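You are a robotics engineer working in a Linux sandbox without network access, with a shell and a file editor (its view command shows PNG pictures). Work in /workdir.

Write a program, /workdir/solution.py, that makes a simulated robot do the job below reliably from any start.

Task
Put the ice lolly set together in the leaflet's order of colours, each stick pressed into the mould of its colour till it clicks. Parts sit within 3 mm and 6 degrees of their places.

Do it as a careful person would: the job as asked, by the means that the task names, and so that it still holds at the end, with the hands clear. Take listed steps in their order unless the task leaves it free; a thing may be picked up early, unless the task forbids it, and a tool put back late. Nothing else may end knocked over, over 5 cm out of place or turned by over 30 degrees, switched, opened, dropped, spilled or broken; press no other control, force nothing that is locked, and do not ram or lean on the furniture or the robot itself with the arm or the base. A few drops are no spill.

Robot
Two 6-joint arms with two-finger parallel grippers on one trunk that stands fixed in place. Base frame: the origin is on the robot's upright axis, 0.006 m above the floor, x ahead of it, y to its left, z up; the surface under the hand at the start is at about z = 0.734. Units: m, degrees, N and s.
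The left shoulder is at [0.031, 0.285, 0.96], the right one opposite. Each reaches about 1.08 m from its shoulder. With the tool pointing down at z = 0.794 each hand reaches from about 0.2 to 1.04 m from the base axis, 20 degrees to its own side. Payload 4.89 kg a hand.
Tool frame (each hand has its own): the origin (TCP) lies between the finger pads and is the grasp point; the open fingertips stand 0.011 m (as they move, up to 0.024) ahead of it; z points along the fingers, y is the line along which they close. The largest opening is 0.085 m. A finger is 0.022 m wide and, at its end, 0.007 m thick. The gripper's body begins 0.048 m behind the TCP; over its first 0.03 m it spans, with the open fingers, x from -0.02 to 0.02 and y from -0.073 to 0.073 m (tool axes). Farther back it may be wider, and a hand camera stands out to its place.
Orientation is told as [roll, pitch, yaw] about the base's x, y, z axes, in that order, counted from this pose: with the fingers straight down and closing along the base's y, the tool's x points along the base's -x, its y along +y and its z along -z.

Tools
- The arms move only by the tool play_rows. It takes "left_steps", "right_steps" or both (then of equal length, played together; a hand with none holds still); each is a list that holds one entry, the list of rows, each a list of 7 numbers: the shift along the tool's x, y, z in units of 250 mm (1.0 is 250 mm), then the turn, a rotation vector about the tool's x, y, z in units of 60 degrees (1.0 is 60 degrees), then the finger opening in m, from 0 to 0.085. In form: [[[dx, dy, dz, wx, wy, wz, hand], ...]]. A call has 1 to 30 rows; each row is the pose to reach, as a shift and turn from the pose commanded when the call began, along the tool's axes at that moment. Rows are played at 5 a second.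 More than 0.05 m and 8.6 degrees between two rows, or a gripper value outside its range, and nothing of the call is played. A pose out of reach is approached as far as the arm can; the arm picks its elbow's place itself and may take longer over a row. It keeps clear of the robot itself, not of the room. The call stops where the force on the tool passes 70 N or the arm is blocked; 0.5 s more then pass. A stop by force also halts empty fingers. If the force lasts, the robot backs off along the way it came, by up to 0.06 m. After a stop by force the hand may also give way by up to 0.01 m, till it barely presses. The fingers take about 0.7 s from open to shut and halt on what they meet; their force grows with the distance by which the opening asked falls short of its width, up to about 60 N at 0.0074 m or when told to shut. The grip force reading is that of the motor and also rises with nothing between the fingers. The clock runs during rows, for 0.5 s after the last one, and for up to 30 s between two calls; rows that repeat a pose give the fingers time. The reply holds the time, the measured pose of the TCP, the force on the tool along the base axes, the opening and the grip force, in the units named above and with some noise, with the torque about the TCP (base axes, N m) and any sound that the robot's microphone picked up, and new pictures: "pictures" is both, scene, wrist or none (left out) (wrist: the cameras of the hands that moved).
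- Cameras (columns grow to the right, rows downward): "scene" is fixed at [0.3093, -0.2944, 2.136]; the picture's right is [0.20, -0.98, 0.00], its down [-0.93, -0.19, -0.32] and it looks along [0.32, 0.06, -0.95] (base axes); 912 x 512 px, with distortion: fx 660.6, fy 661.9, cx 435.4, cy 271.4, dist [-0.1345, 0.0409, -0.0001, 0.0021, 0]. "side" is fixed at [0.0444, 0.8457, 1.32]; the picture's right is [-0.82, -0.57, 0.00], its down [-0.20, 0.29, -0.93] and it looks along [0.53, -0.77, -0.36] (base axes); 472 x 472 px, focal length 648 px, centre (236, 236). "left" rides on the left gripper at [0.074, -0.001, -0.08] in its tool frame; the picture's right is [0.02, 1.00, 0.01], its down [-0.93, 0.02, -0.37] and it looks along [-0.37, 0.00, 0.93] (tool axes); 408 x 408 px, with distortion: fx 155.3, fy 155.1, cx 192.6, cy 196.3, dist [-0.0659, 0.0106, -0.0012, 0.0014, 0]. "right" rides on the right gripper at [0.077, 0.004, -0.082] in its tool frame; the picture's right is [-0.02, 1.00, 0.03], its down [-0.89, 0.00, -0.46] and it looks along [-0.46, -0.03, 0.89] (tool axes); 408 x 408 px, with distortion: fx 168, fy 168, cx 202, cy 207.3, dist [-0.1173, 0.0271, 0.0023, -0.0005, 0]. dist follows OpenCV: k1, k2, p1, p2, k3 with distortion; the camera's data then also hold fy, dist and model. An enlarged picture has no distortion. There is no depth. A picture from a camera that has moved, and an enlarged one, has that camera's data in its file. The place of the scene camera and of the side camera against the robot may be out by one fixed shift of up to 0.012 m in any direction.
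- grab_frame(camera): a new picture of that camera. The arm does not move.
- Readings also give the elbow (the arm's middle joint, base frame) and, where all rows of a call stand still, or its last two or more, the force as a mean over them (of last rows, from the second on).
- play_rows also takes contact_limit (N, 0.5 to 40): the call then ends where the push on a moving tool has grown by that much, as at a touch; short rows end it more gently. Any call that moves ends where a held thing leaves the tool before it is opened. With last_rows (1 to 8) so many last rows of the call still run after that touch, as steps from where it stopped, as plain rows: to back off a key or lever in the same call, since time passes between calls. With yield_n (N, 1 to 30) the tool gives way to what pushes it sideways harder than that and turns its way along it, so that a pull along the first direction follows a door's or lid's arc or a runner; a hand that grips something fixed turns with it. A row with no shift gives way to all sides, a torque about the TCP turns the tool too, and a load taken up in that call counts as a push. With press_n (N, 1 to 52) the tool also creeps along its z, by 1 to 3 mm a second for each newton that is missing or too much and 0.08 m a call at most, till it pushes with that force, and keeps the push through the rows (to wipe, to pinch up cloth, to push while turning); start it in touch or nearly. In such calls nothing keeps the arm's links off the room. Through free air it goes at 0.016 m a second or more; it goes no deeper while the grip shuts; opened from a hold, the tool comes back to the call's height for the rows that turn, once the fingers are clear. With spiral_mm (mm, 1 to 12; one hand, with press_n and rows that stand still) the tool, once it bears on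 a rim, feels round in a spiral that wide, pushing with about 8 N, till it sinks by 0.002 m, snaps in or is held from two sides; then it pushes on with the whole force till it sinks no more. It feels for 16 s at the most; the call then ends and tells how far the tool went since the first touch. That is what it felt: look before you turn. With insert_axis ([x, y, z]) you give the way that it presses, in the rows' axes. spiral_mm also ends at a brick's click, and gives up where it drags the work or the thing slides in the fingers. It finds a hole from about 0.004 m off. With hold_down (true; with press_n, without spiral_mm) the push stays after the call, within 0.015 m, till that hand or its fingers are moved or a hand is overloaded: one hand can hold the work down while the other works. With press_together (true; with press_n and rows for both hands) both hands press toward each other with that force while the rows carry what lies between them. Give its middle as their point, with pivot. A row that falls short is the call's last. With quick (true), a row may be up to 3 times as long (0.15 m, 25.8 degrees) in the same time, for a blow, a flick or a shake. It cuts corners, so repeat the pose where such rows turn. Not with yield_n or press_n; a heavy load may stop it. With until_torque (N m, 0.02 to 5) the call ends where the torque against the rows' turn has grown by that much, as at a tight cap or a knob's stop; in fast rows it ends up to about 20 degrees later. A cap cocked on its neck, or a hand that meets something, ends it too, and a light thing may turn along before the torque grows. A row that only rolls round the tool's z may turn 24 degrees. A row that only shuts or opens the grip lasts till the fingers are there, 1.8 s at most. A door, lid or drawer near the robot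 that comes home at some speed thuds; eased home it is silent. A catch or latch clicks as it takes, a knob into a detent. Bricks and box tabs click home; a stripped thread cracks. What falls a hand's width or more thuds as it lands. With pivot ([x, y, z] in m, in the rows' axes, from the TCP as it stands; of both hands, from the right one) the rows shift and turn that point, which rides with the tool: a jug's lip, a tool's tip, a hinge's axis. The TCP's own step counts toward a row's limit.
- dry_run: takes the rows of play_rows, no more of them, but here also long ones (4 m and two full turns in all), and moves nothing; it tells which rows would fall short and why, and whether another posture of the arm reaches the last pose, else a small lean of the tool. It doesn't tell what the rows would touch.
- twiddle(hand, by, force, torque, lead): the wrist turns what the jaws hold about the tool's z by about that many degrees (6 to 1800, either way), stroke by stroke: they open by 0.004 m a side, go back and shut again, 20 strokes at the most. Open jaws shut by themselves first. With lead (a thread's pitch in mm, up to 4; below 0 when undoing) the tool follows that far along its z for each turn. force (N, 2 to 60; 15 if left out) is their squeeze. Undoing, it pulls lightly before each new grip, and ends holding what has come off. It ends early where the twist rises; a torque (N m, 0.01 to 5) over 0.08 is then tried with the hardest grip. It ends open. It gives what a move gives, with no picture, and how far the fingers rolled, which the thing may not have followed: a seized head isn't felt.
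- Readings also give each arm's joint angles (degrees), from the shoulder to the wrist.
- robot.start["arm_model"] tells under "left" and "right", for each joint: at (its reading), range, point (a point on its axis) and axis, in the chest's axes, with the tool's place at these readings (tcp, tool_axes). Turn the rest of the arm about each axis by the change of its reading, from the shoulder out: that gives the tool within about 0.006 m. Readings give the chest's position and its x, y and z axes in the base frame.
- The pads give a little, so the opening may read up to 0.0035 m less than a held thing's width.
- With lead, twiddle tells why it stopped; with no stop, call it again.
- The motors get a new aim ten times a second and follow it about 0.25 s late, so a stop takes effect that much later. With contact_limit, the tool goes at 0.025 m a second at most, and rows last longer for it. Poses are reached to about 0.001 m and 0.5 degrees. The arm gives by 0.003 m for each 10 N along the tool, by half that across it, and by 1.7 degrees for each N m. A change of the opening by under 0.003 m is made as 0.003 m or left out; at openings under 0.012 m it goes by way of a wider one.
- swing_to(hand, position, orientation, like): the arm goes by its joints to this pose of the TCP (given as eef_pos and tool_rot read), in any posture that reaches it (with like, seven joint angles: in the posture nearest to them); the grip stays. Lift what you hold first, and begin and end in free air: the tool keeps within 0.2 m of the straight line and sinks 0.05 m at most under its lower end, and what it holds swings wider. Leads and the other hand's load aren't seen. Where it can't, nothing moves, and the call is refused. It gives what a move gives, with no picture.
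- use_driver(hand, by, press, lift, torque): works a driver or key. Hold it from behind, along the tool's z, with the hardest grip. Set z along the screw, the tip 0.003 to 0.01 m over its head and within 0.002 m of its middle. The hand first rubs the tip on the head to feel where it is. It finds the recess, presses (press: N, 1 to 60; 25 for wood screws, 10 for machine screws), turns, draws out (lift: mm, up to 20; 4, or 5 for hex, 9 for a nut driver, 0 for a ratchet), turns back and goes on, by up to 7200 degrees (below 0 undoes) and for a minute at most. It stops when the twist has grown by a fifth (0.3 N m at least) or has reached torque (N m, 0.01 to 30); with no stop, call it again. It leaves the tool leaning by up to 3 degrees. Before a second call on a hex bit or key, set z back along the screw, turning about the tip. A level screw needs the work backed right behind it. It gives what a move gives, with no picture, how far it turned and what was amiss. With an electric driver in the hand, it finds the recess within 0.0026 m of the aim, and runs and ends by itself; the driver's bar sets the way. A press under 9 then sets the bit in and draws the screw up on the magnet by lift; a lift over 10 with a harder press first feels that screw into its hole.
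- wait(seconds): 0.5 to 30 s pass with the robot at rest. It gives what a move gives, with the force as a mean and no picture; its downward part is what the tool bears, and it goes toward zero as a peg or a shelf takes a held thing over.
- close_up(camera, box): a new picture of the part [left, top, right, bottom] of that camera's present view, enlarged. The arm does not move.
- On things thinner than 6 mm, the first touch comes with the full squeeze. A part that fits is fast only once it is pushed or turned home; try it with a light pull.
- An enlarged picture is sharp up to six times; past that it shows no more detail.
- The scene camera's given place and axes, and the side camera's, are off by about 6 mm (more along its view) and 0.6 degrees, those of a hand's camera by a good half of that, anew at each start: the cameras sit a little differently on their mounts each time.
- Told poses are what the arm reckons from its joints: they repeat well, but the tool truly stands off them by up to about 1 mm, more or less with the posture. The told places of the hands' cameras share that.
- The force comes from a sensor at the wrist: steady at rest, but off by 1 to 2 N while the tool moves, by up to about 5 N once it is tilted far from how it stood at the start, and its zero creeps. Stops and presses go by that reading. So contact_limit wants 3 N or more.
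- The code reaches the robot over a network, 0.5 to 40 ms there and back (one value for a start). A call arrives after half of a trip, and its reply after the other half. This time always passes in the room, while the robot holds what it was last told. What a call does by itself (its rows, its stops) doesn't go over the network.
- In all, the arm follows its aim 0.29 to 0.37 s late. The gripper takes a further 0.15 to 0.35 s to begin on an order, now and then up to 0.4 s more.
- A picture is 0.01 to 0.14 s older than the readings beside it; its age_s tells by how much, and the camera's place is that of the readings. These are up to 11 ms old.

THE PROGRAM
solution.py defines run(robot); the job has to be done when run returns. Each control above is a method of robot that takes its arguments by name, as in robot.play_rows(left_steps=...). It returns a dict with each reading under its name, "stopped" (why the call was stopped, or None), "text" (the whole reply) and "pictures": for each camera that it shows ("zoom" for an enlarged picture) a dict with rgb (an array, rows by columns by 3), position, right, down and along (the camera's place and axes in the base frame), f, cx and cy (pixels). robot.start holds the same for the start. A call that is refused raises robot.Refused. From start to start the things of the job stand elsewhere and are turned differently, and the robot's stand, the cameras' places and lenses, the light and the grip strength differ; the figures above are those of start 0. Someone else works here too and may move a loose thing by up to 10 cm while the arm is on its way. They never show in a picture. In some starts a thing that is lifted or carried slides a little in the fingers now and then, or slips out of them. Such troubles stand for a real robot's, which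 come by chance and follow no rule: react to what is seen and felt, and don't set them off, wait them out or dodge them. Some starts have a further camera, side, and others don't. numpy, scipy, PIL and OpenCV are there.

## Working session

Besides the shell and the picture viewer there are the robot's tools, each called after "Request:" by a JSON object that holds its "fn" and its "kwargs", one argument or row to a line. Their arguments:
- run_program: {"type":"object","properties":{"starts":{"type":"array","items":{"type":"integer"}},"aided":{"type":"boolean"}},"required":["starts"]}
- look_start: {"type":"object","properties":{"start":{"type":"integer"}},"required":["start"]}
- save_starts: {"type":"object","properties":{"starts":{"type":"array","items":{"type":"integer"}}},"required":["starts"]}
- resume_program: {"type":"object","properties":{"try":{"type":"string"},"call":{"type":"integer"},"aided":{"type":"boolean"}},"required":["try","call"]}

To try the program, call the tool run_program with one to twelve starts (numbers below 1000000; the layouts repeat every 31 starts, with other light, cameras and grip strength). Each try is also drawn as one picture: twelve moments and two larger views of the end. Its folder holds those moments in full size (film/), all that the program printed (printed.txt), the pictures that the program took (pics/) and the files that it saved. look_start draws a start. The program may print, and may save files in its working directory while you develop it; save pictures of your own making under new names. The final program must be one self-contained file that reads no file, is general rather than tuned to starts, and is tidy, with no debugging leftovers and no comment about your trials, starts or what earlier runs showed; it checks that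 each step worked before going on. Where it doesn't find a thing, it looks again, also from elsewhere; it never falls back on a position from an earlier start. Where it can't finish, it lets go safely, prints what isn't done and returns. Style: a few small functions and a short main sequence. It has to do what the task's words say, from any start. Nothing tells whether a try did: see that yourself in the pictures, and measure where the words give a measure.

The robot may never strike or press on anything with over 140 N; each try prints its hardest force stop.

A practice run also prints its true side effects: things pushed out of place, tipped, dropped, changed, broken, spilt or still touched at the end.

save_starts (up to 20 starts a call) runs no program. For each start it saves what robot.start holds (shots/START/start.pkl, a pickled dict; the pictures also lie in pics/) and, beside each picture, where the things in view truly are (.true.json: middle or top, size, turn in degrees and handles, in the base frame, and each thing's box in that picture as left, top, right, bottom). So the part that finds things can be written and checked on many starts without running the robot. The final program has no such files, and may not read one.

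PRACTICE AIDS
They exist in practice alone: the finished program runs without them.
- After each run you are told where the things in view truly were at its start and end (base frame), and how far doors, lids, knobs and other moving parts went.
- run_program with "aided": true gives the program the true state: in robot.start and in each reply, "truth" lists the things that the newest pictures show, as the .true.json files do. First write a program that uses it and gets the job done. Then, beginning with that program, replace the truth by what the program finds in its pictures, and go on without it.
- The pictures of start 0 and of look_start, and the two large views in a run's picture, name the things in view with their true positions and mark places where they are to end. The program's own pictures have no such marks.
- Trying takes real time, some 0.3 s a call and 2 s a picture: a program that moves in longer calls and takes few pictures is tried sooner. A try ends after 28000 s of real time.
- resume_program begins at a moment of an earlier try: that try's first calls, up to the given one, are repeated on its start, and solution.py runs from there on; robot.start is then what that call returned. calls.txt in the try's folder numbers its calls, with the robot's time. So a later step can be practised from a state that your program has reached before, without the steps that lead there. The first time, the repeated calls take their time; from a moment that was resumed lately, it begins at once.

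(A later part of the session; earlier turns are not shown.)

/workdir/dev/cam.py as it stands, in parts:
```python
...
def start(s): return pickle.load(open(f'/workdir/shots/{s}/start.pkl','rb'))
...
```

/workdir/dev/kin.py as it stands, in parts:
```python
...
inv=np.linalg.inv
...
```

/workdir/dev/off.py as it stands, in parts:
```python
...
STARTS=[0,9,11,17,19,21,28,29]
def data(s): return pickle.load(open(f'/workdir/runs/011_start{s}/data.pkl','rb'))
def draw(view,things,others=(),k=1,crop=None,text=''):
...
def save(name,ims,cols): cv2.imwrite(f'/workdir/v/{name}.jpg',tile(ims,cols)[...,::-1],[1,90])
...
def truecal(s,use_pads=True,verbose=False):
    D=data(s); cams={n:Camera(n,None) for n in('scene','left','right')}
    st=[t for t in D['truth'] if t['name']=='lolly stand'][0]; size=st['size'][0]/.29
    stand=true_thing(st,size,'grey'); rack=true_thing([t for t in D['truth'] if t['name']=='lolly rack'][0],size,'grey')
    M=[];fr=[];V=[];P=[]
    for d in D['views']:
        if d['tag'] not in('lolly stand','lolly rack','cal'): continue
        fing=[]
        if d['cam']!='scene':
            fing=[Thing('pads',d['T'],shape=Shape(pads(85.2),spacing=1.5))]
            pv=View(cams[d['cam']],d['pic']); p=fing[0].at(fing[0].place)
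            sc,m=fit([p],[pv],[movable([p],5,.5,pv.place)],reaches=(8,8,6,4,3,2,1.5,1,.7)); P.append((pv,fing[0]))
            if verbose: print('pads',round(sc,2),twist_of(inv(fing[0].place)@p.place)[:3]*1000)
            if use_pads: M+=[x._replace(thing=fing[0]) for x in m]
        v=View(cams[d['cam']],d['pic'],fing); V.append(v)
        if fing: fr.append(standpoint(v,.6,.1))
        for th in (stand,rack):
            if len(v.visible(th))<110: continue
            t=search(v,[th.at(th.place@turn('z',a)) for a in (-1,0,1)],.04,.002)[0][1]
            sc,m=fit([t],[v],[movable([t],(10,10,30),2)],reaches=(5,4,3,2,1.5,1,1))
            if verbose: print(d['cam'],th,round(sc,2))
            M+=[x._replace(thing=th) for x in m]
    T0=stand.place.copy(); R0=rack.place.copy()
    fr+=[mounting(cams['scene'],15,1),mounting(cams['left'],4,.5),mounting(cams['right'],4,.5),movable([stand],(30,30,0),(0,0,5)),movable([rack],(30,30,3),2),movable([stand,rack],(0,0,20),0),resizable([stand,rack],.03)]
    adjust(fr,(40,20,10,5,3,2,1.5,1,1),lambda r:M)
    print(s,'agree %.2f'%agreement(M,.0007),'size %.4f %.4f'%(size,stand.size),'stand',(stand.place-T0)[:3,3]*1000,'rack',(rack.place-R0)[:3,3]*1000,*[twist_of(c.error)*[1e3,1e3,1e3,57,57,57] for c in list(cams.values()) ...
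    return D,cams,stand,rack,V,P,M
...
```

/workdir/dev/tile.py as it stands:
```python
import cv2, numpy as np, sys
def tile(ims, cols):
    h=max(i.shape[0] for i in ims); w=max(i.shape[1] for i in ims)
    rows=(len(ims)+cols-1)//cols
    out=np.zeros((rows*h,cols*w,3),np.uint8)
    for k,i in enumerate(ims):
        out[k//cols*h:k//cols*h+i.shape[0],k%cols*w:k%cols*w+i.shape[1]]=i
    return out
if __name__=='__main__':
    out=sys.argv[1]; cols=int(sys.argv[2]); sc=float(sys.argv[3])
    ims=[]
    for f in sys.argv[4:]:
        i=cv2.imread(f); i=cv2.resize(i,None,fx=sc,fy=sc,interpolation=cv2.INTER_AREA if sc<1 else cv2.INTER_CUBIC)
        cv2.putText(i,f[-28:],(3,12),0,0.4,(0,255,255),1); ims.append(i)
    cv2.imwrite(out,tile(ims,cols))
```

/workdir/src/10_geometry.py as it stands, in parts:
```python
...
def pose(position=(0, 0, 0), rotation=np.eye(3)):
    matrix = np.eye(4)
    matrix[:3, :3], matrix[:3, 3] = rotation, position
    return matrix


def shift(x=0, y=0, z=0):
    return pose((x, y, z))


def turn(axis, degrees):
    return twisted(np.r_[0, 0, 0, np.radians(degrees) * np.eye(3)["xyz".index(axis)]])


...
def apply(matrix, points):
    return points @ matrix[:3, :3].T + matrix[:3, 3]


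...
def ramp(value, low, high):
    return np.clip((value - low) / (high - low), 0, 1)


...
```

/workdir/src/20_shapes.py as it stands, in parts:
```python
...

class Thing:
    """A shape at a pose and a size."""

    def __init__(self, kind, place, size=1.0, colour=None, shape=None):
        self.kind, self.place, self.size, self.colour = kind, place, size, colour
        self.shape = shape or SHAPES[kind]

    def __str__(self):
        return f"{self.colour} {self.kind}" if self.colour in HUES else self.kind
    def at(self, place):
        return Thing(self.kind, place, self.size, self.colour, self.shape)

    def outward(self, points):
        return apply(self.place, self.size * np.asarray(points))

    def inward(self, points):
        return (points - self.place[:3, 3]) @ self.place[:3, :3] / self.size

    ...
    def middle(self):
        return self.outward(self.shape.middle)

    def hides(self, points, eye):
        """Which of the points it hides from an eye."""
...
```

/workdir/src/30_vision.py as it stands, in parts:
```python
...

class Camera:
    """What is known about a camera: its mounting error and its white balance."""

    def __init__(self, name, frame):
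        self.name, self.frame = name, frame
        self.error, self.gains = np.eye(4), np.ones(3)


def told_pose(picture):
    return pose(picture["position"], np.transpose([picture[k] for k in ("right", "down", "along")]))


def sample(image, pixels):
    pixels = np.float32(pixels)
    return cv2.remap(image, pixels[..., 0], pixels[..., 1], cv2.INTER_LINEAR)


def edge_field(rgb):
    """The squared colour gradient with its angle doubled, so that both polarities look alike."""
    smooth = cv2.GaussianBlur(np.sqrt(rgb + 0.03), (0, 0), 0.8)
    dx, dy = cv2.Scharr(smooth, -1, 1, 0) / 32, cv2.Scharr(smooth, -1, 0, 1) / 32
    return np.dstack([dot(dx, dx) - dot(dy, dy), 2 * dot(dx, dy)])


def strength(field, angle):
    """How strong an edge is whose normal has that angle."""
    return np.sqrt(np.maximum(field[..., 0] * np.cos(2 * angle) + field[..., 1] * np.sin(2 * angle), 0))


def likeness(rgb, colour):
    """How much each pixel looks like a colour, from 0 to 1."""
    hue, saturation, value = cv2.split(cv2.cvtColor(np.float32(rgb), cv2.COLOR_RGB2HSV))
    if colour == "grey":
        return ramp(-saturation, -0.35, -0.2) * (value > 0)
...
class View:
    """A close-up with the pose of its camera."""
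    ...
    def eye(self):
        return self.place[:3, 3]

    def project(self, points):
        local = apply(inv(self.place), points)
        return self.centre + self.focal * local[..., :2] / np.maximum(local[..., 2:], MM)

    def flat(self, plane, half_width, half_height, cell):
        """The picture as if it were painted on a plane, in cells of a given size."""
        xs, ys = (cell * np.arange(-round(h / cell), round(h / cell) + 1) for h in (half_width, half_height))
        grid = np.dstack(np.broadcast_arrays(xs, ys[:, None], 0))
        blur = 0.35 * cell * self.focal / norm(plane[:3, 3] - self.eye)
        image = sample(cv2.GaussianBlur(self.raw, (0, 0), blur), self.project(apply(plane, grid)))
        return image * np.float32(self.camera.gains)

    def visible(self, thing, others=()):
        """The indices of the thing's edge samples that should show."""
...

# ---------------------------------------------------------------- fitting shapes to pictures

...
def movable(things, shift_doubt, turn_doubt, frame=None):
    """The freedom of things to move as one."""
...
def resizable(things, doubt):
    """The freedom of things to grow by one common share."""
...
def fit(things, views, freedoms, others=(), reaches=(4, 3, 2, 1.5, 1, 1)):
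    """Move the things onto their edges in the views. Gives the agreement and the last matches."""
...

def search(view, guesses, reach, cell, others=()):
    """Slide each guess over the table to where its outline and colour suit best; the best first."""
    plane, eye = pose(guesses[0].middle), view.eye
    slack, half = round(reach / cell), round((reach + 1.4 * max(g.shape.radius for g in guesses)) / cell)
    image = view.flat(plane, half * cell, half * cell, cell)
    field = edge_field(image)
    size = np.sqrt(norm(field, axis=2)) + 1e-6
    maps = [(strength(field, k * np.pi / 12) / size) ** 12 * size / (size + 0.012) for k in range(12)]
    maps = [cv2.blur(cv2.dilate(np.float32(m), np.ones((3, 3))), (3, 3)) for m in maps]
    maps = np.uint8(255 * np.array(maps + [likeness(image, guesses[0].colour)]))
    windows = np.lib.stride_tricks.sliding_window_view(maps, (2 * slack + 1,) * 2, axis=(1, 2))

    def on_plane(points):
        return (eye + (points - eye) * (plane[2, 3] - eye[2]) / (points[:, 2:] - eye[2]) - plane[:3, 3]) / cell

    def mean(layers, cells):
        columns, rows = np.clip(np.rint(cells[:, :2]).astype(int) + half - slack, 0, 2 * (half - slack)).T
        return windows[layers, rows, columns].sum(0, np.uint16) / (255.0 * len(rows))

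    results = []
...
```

```bash
cd /workdir && python3 - <<'E'
p='src/30_vision.py'; s=open(p).read()
a=s.index('class Camera'); b=s.index('def told_pose')
s=s[:a]+s[b:]
s=s.replace('''# ---------------------------------------------------------------- fitting''','''class Camera:
    """A camera, fixed or on an arm, with its mounting error and its white balance."""

    def __init__(self, robot, name, arm=None):
        self.robot, self.name, self.arm = robot, name, arm
        self.frame = robot.start["pictures"].get(name) or robot.grab_frame(camera=name)["pictures"][name]
        self.mount = inv(arm.place) @ told_pose(self.frame) if arm else told_pose(self.frame)
        self.error, self.gains = np.eye(4), np.ones(3)

    @property
    def place(self):
        return (self.arm.place if self.arm else np.eye(4)) @ self.mount @ self.error

    def close_up(self, box):
        picture = self.robot.close_up(camera=self.name, box=[int(v) for v in box])["pictures"]["zoom"]
        return View(self, picture, [self.arm.gripper] if self.arm else [])

    def overview(self):
        return self.close_up([0, 0, *self.frame["rgb"].shape[1::-1]])

    def look(self, point, radius):
        """A close-up of what lies within a radius of a point."""
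        frame, local = self.frame, apply(inv(self.place), point)
        depth, size = max(local[2], 0.02), np.array(frame["rgb"].shape[1::-1])
        k1, k2 = (0, 0) if frame.get("dist") is None else frame["dist"][:2]
        square = min(norm(local[:2] / depth) ** 2, 3)
        pixel = frame["f"] * local[:2] / depth * (1 + k1 * square + k2 * square ** 2) + (frame["cx"], frame["cy"])
        half = np.clip(frame["f"] * radius / depth, size.min() / 12, size.min() / 2)
        pixel = np.clip(pixel, half, size - half)
        return self.close_up([*(pixel - half), *(pixel + half)])


# ---------------------------------------------------------------- fitting''')
s=s.replace("plane, eye = pose(guesses[0].middle), view.eye","plane, eye = pose(np.median(guesses[0].outward(guesses[0].shape.points), 0)), view.eye")
open(p,'w').write(s)
p='src/20_shapes.py'; s=open(p).read()
s=s.rstrip()+'''

    def gap(self, points):
        """The least distance from the points to the boxes round its pieces; below zero inside."""
        local, shape = self.inward(points), self.shape
        local = local[((local > shape.lows.min(0) - FAR) & (local < shape.highs.max(0) + FAR)).all(1)][:, None]
        outside = np.maximum(shape.lows - local, local - shape.highs)
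        gaps = norm(np.maximum(outside, 0), axis=2) + np.minimum(outside.max(2), 0)
        return self.size * gaps.min(initial=FAR / self.size)


'''
s=s.replace('class Thing:','''FAR = 0.03


class Thing:''')
open(p,'w').write(s)
E
cat > src/40_bench.py <<'E'
# ---------------------------------------------------------------- finding things on the table

FIXTURES = {"rack": "grey", "mould board": "grey", "stick board": "grey", "stand": "pale blue", "leaflet": "grey"}
PARTS = list(itertools.product(HUES, ("mould", "stick")))

# The tilts and rolls in which parts come to rest.
RESTS = {"mould": [(0, 0), (86, 0), (86, 90)],
         "stick": [(0, 0), (104, 0), (75, 0), (110, 90), (65, 90), (100, 45), (100, -45)]}


def resting(kind, colour, size, spot):
    """A part in all its ways of resting on a spot."""
    for tilt, roll in RESTS[kind]:
        part = Thing(kind, turn("y", tilt) @ turn("z", roll), size, colour)
        lowest = part.outward(part.shape.points)[:, 2].min()
        grounded = shift(*-part.middle[:2], -lowest) @ part.place
        yield [part.at(pose(spot) @ turn("z", yaw) @ grounded) for yaw in range(0, 360 if tilt else 180, 10)]


def upright(thing):
    return thing.place[2, 2] > 0.97


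def coloured(view, thing, others=()):
    """How much of a thing shows its colour in a view."""
    points = thing.outward(thing.shape.inner[view.visible(thing, others)])
    if not len(points):
        return 0
    return likeness(sample(view.raw, view.project(points)[None]) * view.camera.gains, thing.colour).mean()


def along_ray(view, point, height):
    """The point at a height that a view shows in the same place as the given one."""
    return view.eye + (point - view.eye) * (height - view.eye[2]) / (point[2] - view.eye[2])


class Bench:
    """Where the things on the table were last seen, and which of them are put together."""

    def __init__(self, level):
        self.level, self.size = level, None
        self.things, self.built, self.order = {}, [], None

    def besides(self, *things):
        return [thing for thing in self.things.values() if thing not in things]

    def fixtures(self):
        return [thing for thing in self.things.values() if thing.kind in FIXTURES or thing in self.built]

    def centre_of(self, view):
        return along_ray(view, view.eye + view.place[:3, 2], self.level)

    def find_fixture(self, camera, overview, kind):
        """Search a whole picture for a large thing. Gives it, with its matches in a close-up."""
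        spot = pose(self.centre_of(overview)) @ shift(z=0.02 * (kind == "rack"))
        if kind == "leaflet":
            guesses = [Thing(kind, spot @ turn("z", yaw) @ turn("x", 60), 1, "grey") for yaw in range(-120, -59, 3)]
            guesses = [guess.at(shift(0.25) @ guess.place) for guess in guesses]
        else:
            guesses = [Thing(kind, spot @ turn("z", yaw), size, FIXTURES[kind])
                       for yaw in range(0, 360 if "board" in kind else 180, 4)
                       for size in ([self.size] if self.size else np.arange(0.91, 1.11, 0.03))]
        for _, guess in search(overview, guesses, 0.55, 5 * MM)[:12:3]:
            view = camera.look(guess.middle, guess.shape.radius + 0.02)
            nearby = [guess.at(pose(guess.middle) @ turn("z", yaw) @ pose(-guess.middle) @ guess.place)
                      for yaw in (-4, -2, 0, 2, 4)]
            thing = search(view, nearby, 0.03, 3 * MM)[0][1]
            freedoms = [movable([thing], (20, 20, 0), 4 if kind == "leaflet" else (1, 1, 4)), resizable([thing], 0.03)]
            score, matches = fit([thing], [view], freedoms, reaches=(9, 7, 5, 4, 3, 2, 2))
            print(kind, round(_, 2), round(score, 2), round(thing.size, 3))  #DBG
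            if score > 0.45:
                return thing, matches
        return None, []

    def spots(self, overview, colour):
        """Places where something of a part's size and colour may be, the likeliest first."""
        cell, centre = 4 * MM, self.centre_of(overview) + (0, 0, 0.02)
        alike = cv2.GaussianBlur(np.float32(likeness(overview.flat(pose(centre), 0.6, 0.8, cell), colour)), (0, 0), 2)
        alike = cv2.morphologyEx(alike, cv2.MORPH_TOPHAT, cv2.getStructuringElement(cv2.MORPH_ELLIPSE, (19, 19)))
        while alike.max() > 0.06:
            row, column = np.unravel_index(alike.argmax(), alike.shape)
            cv2.circle(alike, (int(column), int(row)), 10, 0, -1)
            spot = centre + (column * cell - 0.6, row * cell - 0.8, 0)
            covers = [thing for thing in self.things.values()
                      if thing.kind == "leaflet" or thing.colour == colour]
            if 0.3 < spot[0] < 1.25 and not any(thing.hides(spot[None], overview.eye)[0] for thing in covers):
                yield spot

    def recognise(self, view, spot, kind, colour, others):
        """The best fit of a part near a spot, with its score."""
        ground = along_ray(view, spot, self.level + 0.03) - (0, 0, 0.027)
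        guesses = [guess for group in resting(kind, colour, self.size, ground) for guess in group]
        results = []
        for _, part in search(view, guesses, 0.05, 1.5 * MM, others)[:8]:
            score, _ = fit([part], [view], [movable([part], 6, (3, 3, 8) if upright(part) else 12)], others)
            results.append((score * ramp(coloured(view, part, others), 0.1, 0.35), part))
        return max(results, key=lambda result: result[0], default=(0, None))

    def find_parts(self, camera, overview, colour):
        """Search a whole picture for those parts of a colour that are not known."""
        wanted = [kind for kind in RESTS if f"{colour} {kind}" not in self.things]
        best = dict.fromkeys(wanted, 0.5)
        for spot in itertools.islice(self.spots(overview, colour), 12):
            if not wanted:
                break
            view = camera.look(spot, 0.09)
            others = [thing for thing in self.things.values() if thing.colour != colour or thing.kind not in wanted]
            score, part = max((self.recognise(view, spot, kind, colour, others) for kind in wanted),
                              key=lambda result: result[0])
            print("  ", colour, spot, part, round(score, 2))  #DBG
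            if part and score > best[part.kind] and all(thing.gap(part.middle[None]) > 0 for thing in others
                                                        if thing.colour in HUES):
                best[part.kind], self.things[str(part)] = score, part
                part.seen = view, score  #DBG
                wanted = [kind for kind in wanted if best[kind] < 0.7]


def balance(view, thing, points):
    """Set the white balance of a view's camera from points of a thing that are grey."""
    grey = np.median(sample(view.raw, view.project(thing.outward(points))[None])[0], 0)
    view.camera.gains = grey.mean() / grey


BOARD_TOP = MM * np.array([(x, y, 46) for x in range(-110, 111, 10) for y in (-55, 0, 55)])


E
cat >> dev/off.py <<'E'
class Fake:
    """scene close-ups emulated from recorded pictures"""
    def __init__(s,frame,pics): s.frame=frame; s.pics=pics; s.start={'pictures':{'scene':frame}}; s.n=0
    def close_up(s,camera,box):
        import cam as C
        F=s.frame; s.n+=1; h,w=F['rgb'].shape[:2]
        K=np.array([[F['f'],0,F['cx']],[0,F.get('fy',F['f']),F['cy']],[0,0,1]])
        c=cv2.undistortPoints(np.array([[[(box[0]+box[2])/2,(box[1]+box[3])/2]]]),K,np.array(F.get('dist') if F.get('dist') is not None else [0.]*5))[0,0]
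        f=F['f']*h/(box[3]-box[1]); out=dict(position=F['position'],right=F['right'],down=F['down'],along=F['along'],f=f,cx=w/2-c[0]*f,cy=h/2-c[1]*f)
        u,v=np.meshgrid(np.arange(w),np.arange(h)); X=apply(told_pose(F),np.dstack([(u-out['cx'])/f,(v-out['cy'])/f,u*0+1.]))
        im=np.float32(sample(F['rgb'],C.project(F,X))); ref=im.copy()
        for p in sorted(s.pics,key=lambda p:(min(p['f'],3000),-norm(C.project(p,X[h//2,w//2])-(w/2,h/2)))):
            if norm(C.project(p,X[h//2,w//2])-(w/2,h/2))>w*(1+p['f']/f)/2 or f<1.3*F['f']: continue
            uv=C.project(p,X); m=(uv>2).all(2)&(uv<np.array(p['rgb'].shape[1::-1])-3).all(2)
            if m.sum()<500: continue
            q=np.float32(sample(cv2.GaussianBlur(p['rgb'],(0,0),max(.1,.4*(p['f']/f-1))),uv)); im[m]=q[m]*ref[m].mean(0)/q[m].mean(0)
        out['rgb']=np.uint8(np.clip(im,0,255)); return {'pictures':{'zoom':out}}
E
sed -i "s/cams={n:Camera(n,None) for n in('scene','left','right')}/cams={n:Camera(Fake(D['frame'],[v['pic'] for v in D['views'] if v['cam']=='scene']),'scene') for n in('scene','left','right')}/" dev/off.py
cat > /tmp/a.py <<'E'
exec(open('dev/off.py').read())
ims=[]
for s in STARTS:
    D=data(s); cam=Camera(Fake(D['frame'],[v['pic'] for v in D['views'] if v['cam']=='scene']),'scene')
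    B=Bench(.734); ov=cam.overview(); t0=time.time(); print('start',s,B.centre_of(ov))
    for kind in FIXTURES:
        t,m=B.find_fixture(cam,ov,kind)
        if t: B.things[kind]=t; B.size=B.size or t.size
        if kind=='mould board' and t: balance(m[0].view,t,BOARD_TOP)
        if kind=='leaflet' and t: print(np.degrees(np.arccos(t.place[2,2])),t.place[:3,3])
    print(time.time()-t0)
    ims.append(draw(ov,list(B.things.values()))[:,100:-100])
save('a',ims,3)
E
rm -f v/*.jpg; python3 /tmp/a.py | tr '\n' '|' | sed 's/start/\n/g'
```

```text
 0 [ 0.78 -0.2   0.73]|rack 1.31 0.95 0.956|mould board 1.13 0.67 0.957|stick board 1.2 0.77 0.957|stand 1.23 0.84 0.958|leaflet 1.26 0.84 0.997|57.90926300955624 [ 1.   -0.23  0.74]|4.261852264404297|
 9 [0.81 0.03 0.73]|rack 1.32 0.87 0.971|mould board 1.2 0.77 0.976|stick board 1.16 0.43 0.984|stick board 1.15 0.4 0.974|stick board 1.09 0.26 0.971|stick board 1.08 0.26 0.961|stand 1.15 0.69 0.975|leaflet 1.28 0.95 1.01|59.36240074099889 [1.02 0.09 0.73]|4.96509313583374|
 11 [0.88 0.02 0.73]|rack 1.35 0.97 1.034|mould board 1.24 0.75 1.03|stick board 1.21 0.47 1.013|stand 1.17 0.93 1.034|leaflet 1.16 0.9 1.001|59.65774351210917 [1.03 0.05 0.73]|3.755490779876709|
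 17 [0.81 0.11 0.73]|rack 1.3 0.98 1.005|mould board 1.16 0.73 1.006|stick board 1.16 0.29 1.012|stick board 1.12 0.38 1.003|stick board 1.08 0.24 1.011|stick board 1.06 0.31 0.996|stand 1.12 0.68 1.005|leaflet 1.23 0.74 1.008|58.87258918580463 [1.03 0.19 0.74]|6.527861595153809|
 19 [0.86 0.25 0.73]|rack 1.27 0.95 1.07|mould board 1.13 0.65 1.064|stick board 1.13 0.37 1.078|stick board 1.09 0.67 1.07|stand 1.08 0.53 1.067|leaflet 1.26 0.85 1.004|58.03226588235363 [1.06 0.19 0.74]|5.368093729019165|
 21 [0.79 0.04 0.73]|rack 1.34 0.89 1.062|mould board 1.16 0.67 1.059|stick board 1.17 0.74 1.06|stand 1.17 0.91 1.063|leaflet 1.33 0.96 1.018|59.46592974312042 [1.01 0.01 0.73]|3.706233263015747|
 28 [ 0.83 -0.03  0.73]|rack 1.3 0.87 1.056|mould board 1.16 0.67 1.055|stick board 1.14 0.38 1.049|stick board 1.1 0.42 1.051|stick board 1.07 0.27 1.054|stick board 1.06 0.2 1.054|stand 1.15 0.64 1.062|leaflet 1.25 0.75 1.013|62.709878813146325 [1.03 0.01 0.73]|5.105255842208862|
 29 [ 0.78 -0.15  0.73]|rack 1.32 0.96 1.016|mould board 1.24 0.75 1.014|stick board 1.2 0.67 1.012|stand 1.17 0.64 1.012|leaflet 1.3 0.97 1.003|60.16324438829715 [ 1.   -0.1   0.73]|3.6783831119537354|
```

View /workdir/v/a.jpg

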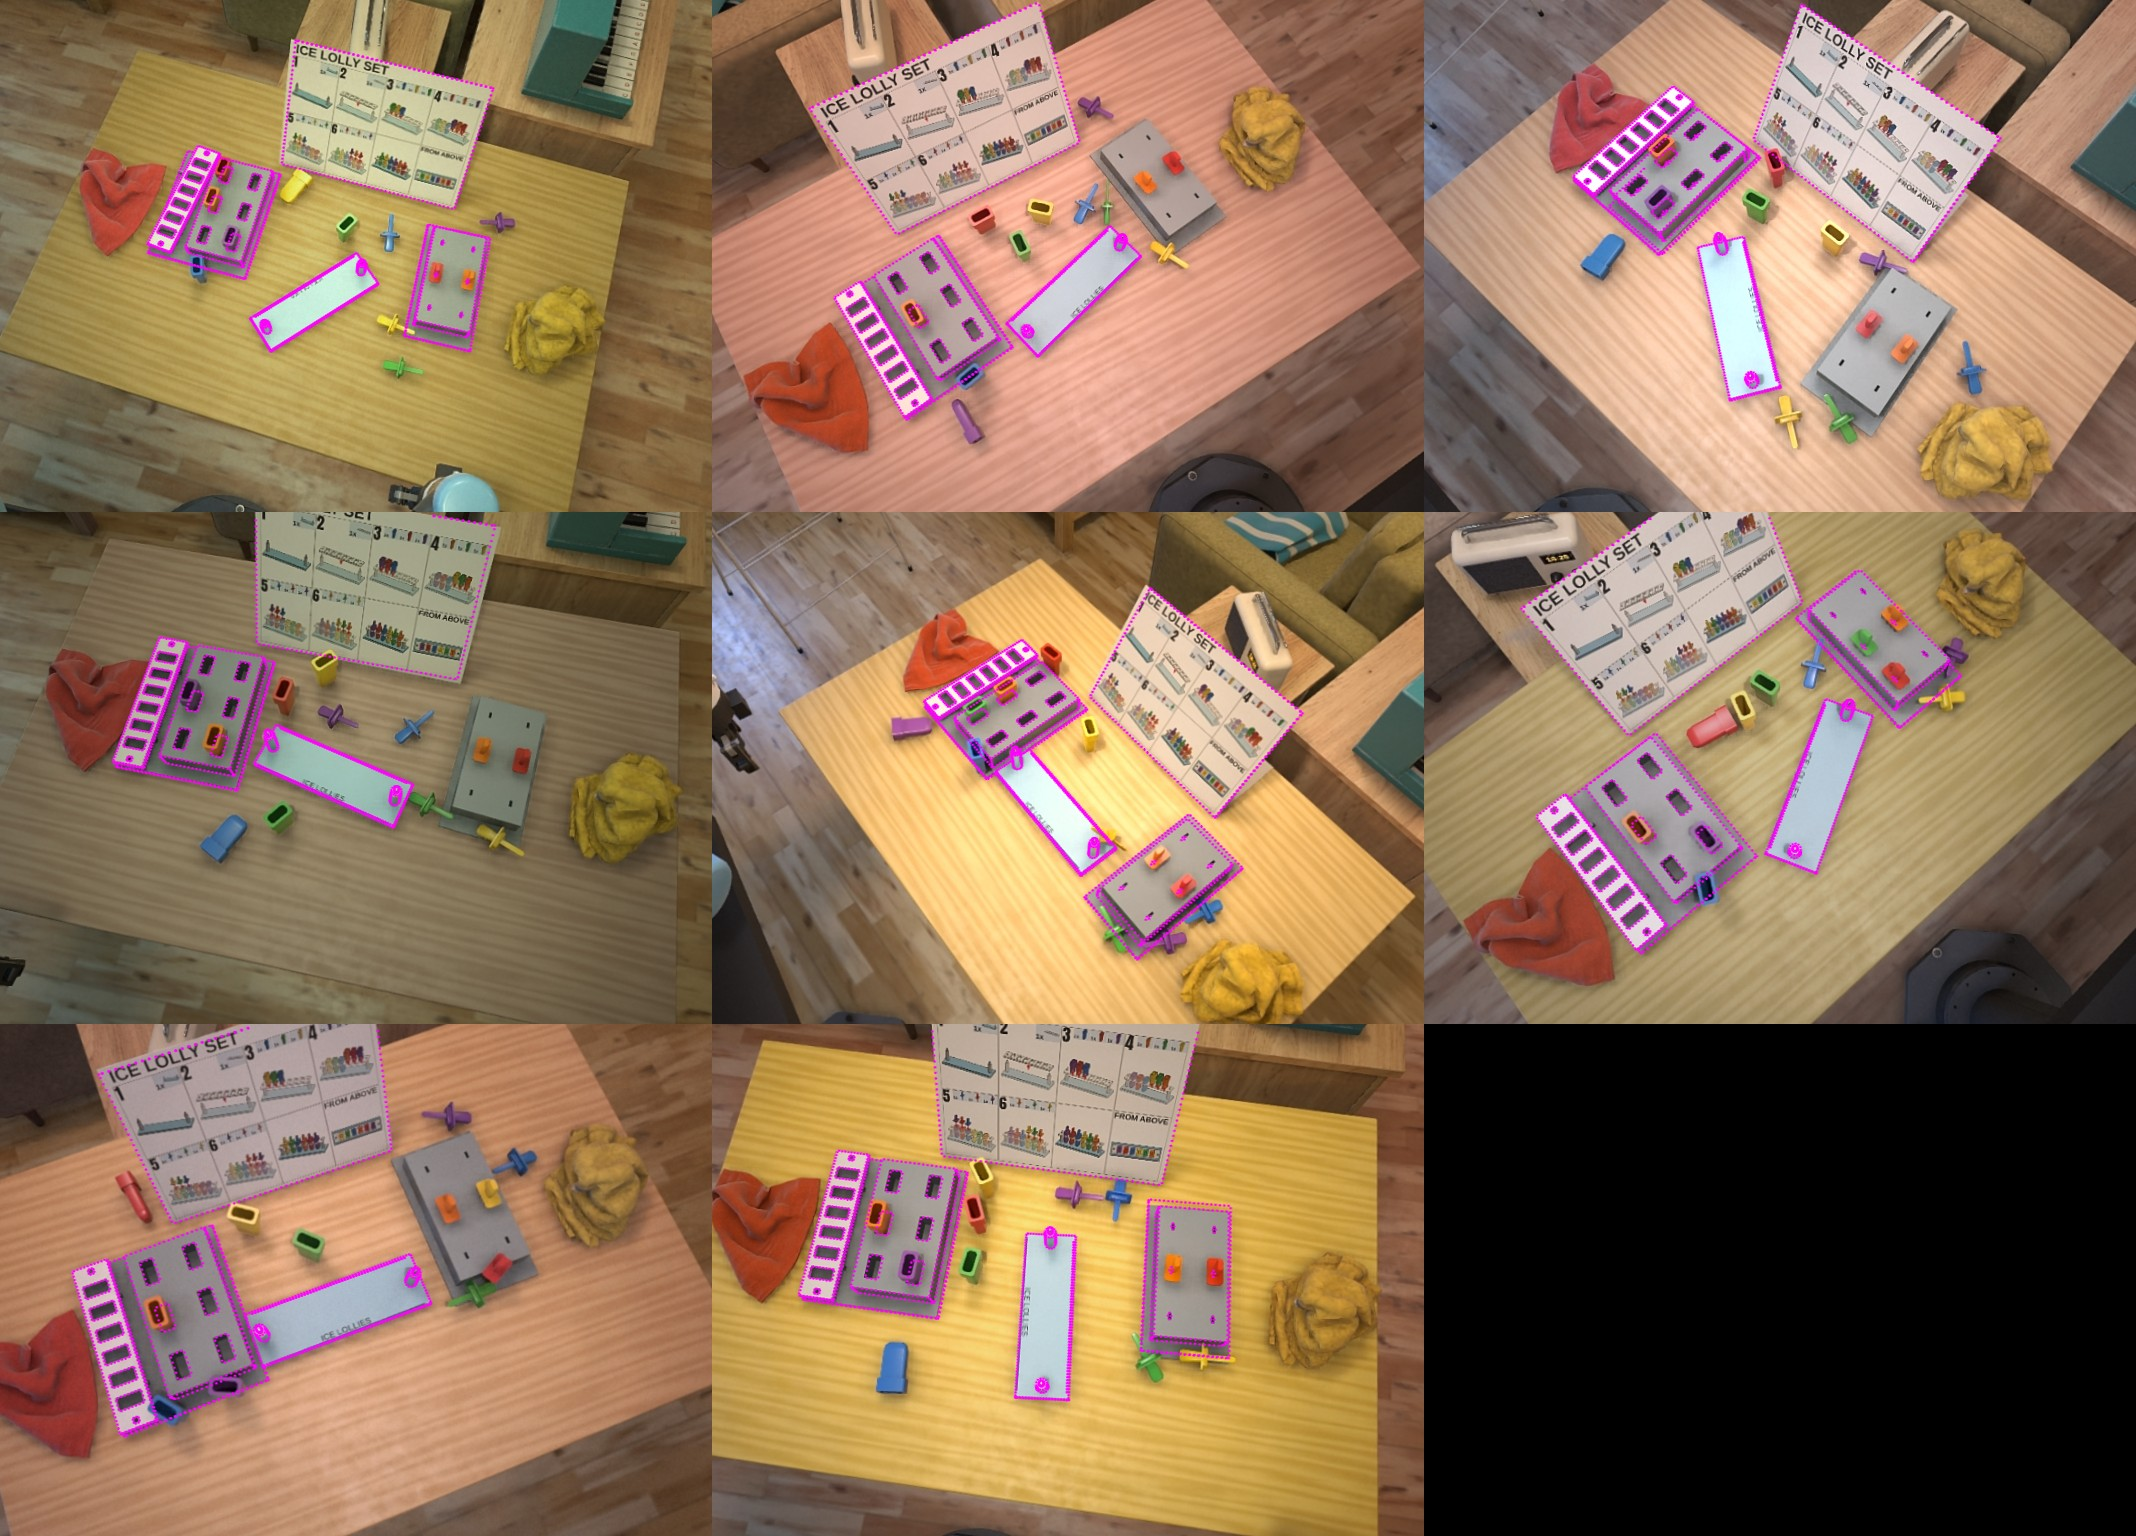

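```bash
cd /workdir && python3 - <<'E'
p='src/30_vision.py'; s=open(p).read()
s=s.replace('''def search(view, guesses, reach, cell, others=()):
    """Slide each guess over the table to where its outline and colour suit best; the best first."""''','''def search(view, guesses, reach, cell, others=(), taken=()):
    """Slide each guess over the table to where its outline and colour suit best; the best first.

    The others may hide it, and the colour of what is taken does not count for it.
    """''')
s=s.replace('''    maps = np.uint8(255 * np.array(maps + [likeness(image, guesses[0].colour)]))
    windows = np.lib.stride_tricks.sliding_window_view(maps, (2 * slack + 1,) * 2, axis=(1, 2))
''','''    maps = np.uint8(255 * np.array(maps + [likeness(image, guesses[0].colour)]))
    windows = np.lib.stride_tricks.sliding_window_view(maps, (2 * slack + 1,) * 2, axis=(1, 2))
''')
s=s.replace('''    results = []
    for guess in guesses:
        shape, shown''','''    for thing in taken:
        cells = np.int32(on_plane(thing.outward(thing.shape.points))[:, :2] + half)
        cv2.fillConvexPoly(maps[12], cv2.convexHull(cells), 0)
    results = []
    for guess in guesses:
        shape, shown''')
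open(p,'w').write(s)
p='src/40_bench.py'; s=open(p).read()
a=s.index('        for _, guess in search(overview'); b=s.index('    def spots')
s=s[:a]+'''        others = [thing for thing in self.fixtures() if thing.kind != kind and thing not in self.built]
        for _, guess in search(overview, guesses, 0.55, 5 * MM, taken=others)[:12:3]:
            view = camera.look(guess.middle, guess.shape.radius + 0.02)
            score, thing, matches = best_of(self.settle(view, guess, flip, others)
                                            for flip in ([0, 180] if kind == "stick board" else [0]))
            print(kind, round(_, 2), round(score, 2), round(thing.size, 3))  #DBG
            if score > 0.45:
                return thing, matches
        return None, []

    def settle(self, view, guess, flip, others):
        """Fit a large thing to a close-up from a rough guess."""
        thing = search(view, [spun(guess, flip + yaw) for yaw in range(-4, 5)], 0.03, 2 * MM, others)[0][1]
        freedoms = [movable([thing], (20, 20, 0), 4 if thing.kind == "leaflet" else (1, 1, 4)),
                    resizable([thing], 0.03)]
        score, matches = fit([thing], [view], freedoms, others, (7, 5, 4, 3, 2, 2))
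        return score, thing, matches

'''+s[b:]
s=s.replace('''def upright(thing)''','''def spun(thing, yaw):
    return thing.at(pose(thing.middle) @ turn("z", yaw) @ pose(-thing.middle) @ thing.place)


def best_of(results):
    return max(results, key=lambda result: result[0], default=(0, None))


def upright(thing)''')
s=s.replace("return max(results, key=lambda result: result[0], default=(0, None))\n\n    def find_parts","return best_of(results)\n\n    def find_parts")
s=s.replace('''max((self.recognise(view, spot, kind, colour, others) for kind in wanted),
                              key=lambda result: result[0])''','''best_of(self.recognise(view, spot, kind, colour, others) for kind in wanted)''')
open(p,'w').write(s)
E
cat >> dev/off.py <<'E'
def survey(s):
    D=data(s); cam=Camera(Fake(D['frame'],[v['pic'] for v in D['views'] if v['cam']=='scene']),'scene')
    B=Bench(.734); ov=cam.overview(); print('start',s); V={}
    for kind in FIXTURES:
        t,m=B.find_fixture(cam,ov,kind)
        if t: B.things[kind]=t; B.size=B.size or t.size; V[kind]=m[0].view
        if kind=='mould board' and t: balance(m[0].view,t,BOARD_TOP)
    return D,cam,ov,B,V
E
cat > /tmp/a.py <<'E'
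exec(open('dev/off.py').read())
ims=[];L=[]
for s in STARTS:
    D,cam,ov,B,V=survey(s)
    for k in ('mould board','stick board'):
        if s in (0,9,21,28): ims.append(draw(V[k],[B.things[k]],[B.things['rack']],crop=500))
    t=B.things['leaflet']; v=cam.look(t.outward([.15,.05,0]),.08)
    L.append(np.uint8(255*np.clip(v.flat(t.place@shift(.15*t.size,.06*t.size)@turn('x',180),.0625*t.size,.03*t.size,.00025*t.size),0,1))[:,:500])
cv2.imwrite('v/a.jpg',np.vstack([tile(ims,4),tile(L,4)])[...,::-1])
E
rm -f v/*.jpg; python3 /tmp/a.py | tr '\n' '|' | sed 's/start/\n/g'
```

```text
 0|rack 1.31 0.95 0.956|mould board 1.06 0.69 0.956|stick board 1.2 0.77 0.957|stand 1.23 0.84 0.958|leaflet 1.26 0.84 0.997|
 9|rack 1.32 0.87 0.971|mould board 1.12 0.8 0.97|stick board 1.14 0.77 0.971|stand 1.15 0.68 0.975|leaflet 1.28 0.95 1.01|
 11|rack 1.35 0.97 1.034|mould board 1.16 0.79 1.03|stick board 1.17 0.78 1.043|stand 1.17 0.93 1.034|leaflet 1.16 0.9 1.001|
 17|rack 1.3 0.98 1.005|mould board 1.09 0.77 1.007|stick board 1.16 0.28 1.006|stick board 1.12 0.36 1.007|stick board 1.06 0.48 0.984|stand 1.12 0.68 1.005|leaflet 1.07 0.79 1.006|
 19|rack 1.27 0.95 1.07|mould board 1.06 0.69 1.065|stick board 1.13 0.8 1.068|stand 1.04 0.53 1.064|leaflet 1.26 0.85 1.004|
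 21|rack 1.34 0.89 1.062|mould board 1.07 0.76 1.059|stick board 1.17 0.74 1.06|stand 1.17 0.91 1.063|leaflet 1.33 0.7 0.999|
 28|rack 1.3 0.87 1.056|mould board 1.09 0.74 1.055|stick board 1.11 0.66 1.064|stand 1.12 0.65 1.061|leaflet 1.25 0.82 1.001|
 29|rack 1.32 0.96 1.016|mould board 1.16 0.78 1.014|stick board 1.2 0.77 1.011|stand 1.17 0.64 1.012|leaflet 1.3 0.97 1.003|
```

View /workdir/v/a.jpg

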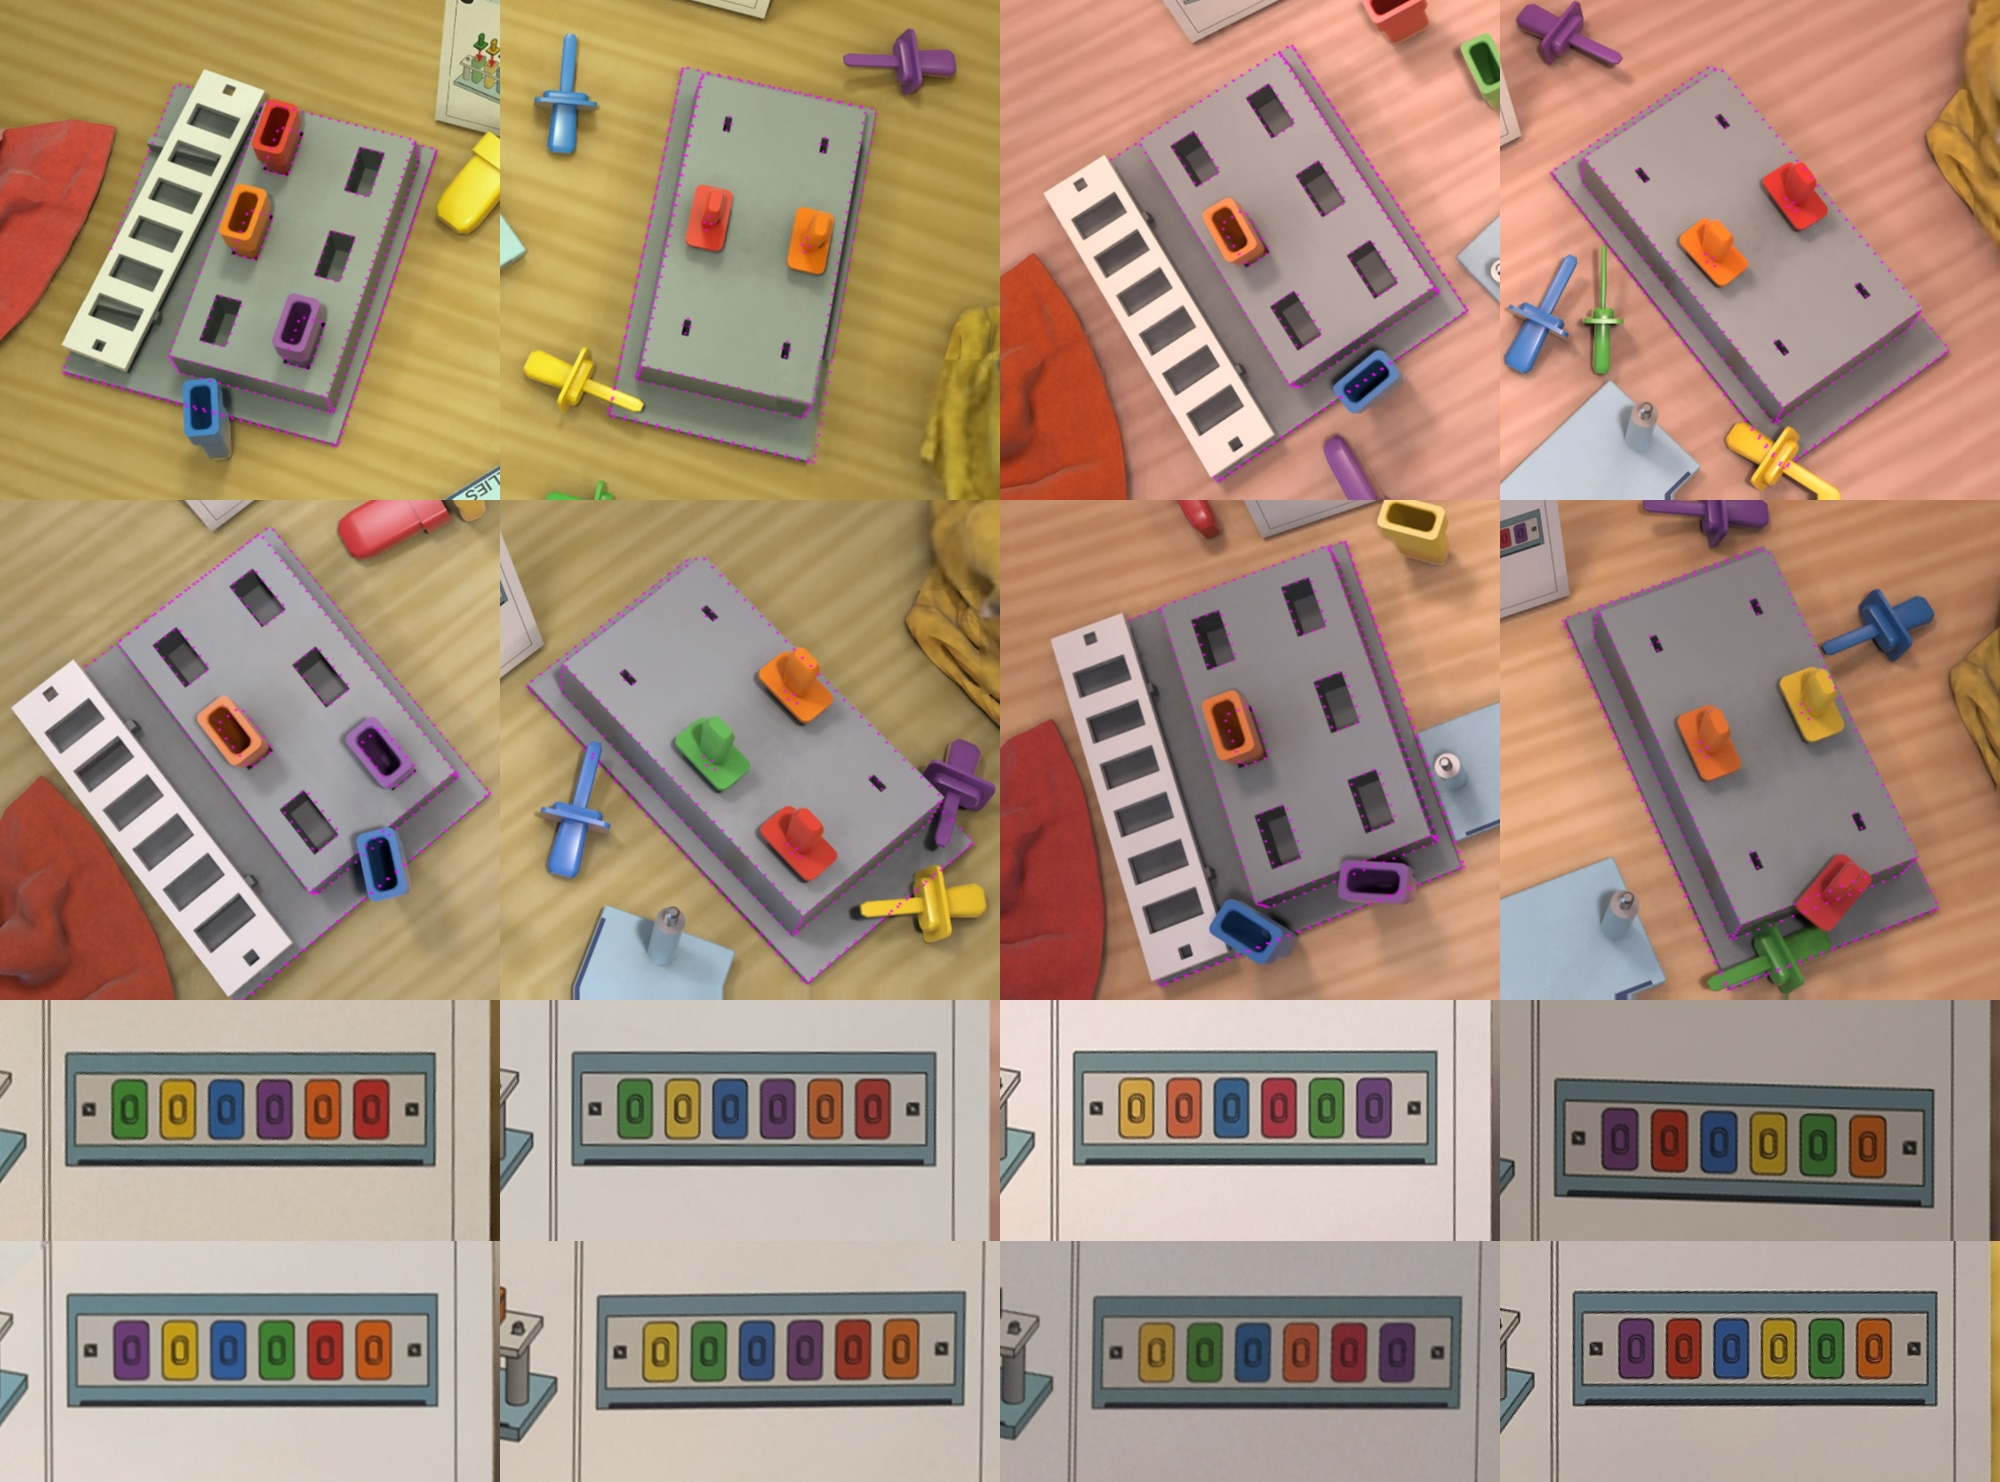

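```bash
cd /workdir && cat > /tmp/a.py <<'E'
exec(open('dev/off.py').read())
D,cam,ov,B,V=survey(17)
ims=[draw(V['stick board'],[B.things['stick board']],crop=600)]
D,cam,ov,B,V=survey(29)
D,cam,ov,B,V=survey(9)
t=B.things['leaflet']; v=V['leaflet']
im=v.flat(t.place@shift(0,.15*t.size)@turn('x',180),.22*t.size,.16*t.size,.0005*t.size); ims.append(np.uint8(255*np.clip(im,0,1)))
g=im.mean(2)
from scipy.signal import find_peaks
print('x',find_peaks(-np.median(g[100:600],0),prominence=.04)[0]*.5-220,'y',310-find_peaks(-np.median(g[:,50:830],1),prominence=.04)[0]*.5)
save('a',ims,2)
E
rm -f v/*.jpg; python3 /tmp/a.py | tail -1
```

```text
x [-211.  -201.  -101.   -36.   -23.    -0.5  100.5  201. ] y [268.  184.  137.  125.   76.   62.5  53.5   6.5  -1.5]
```

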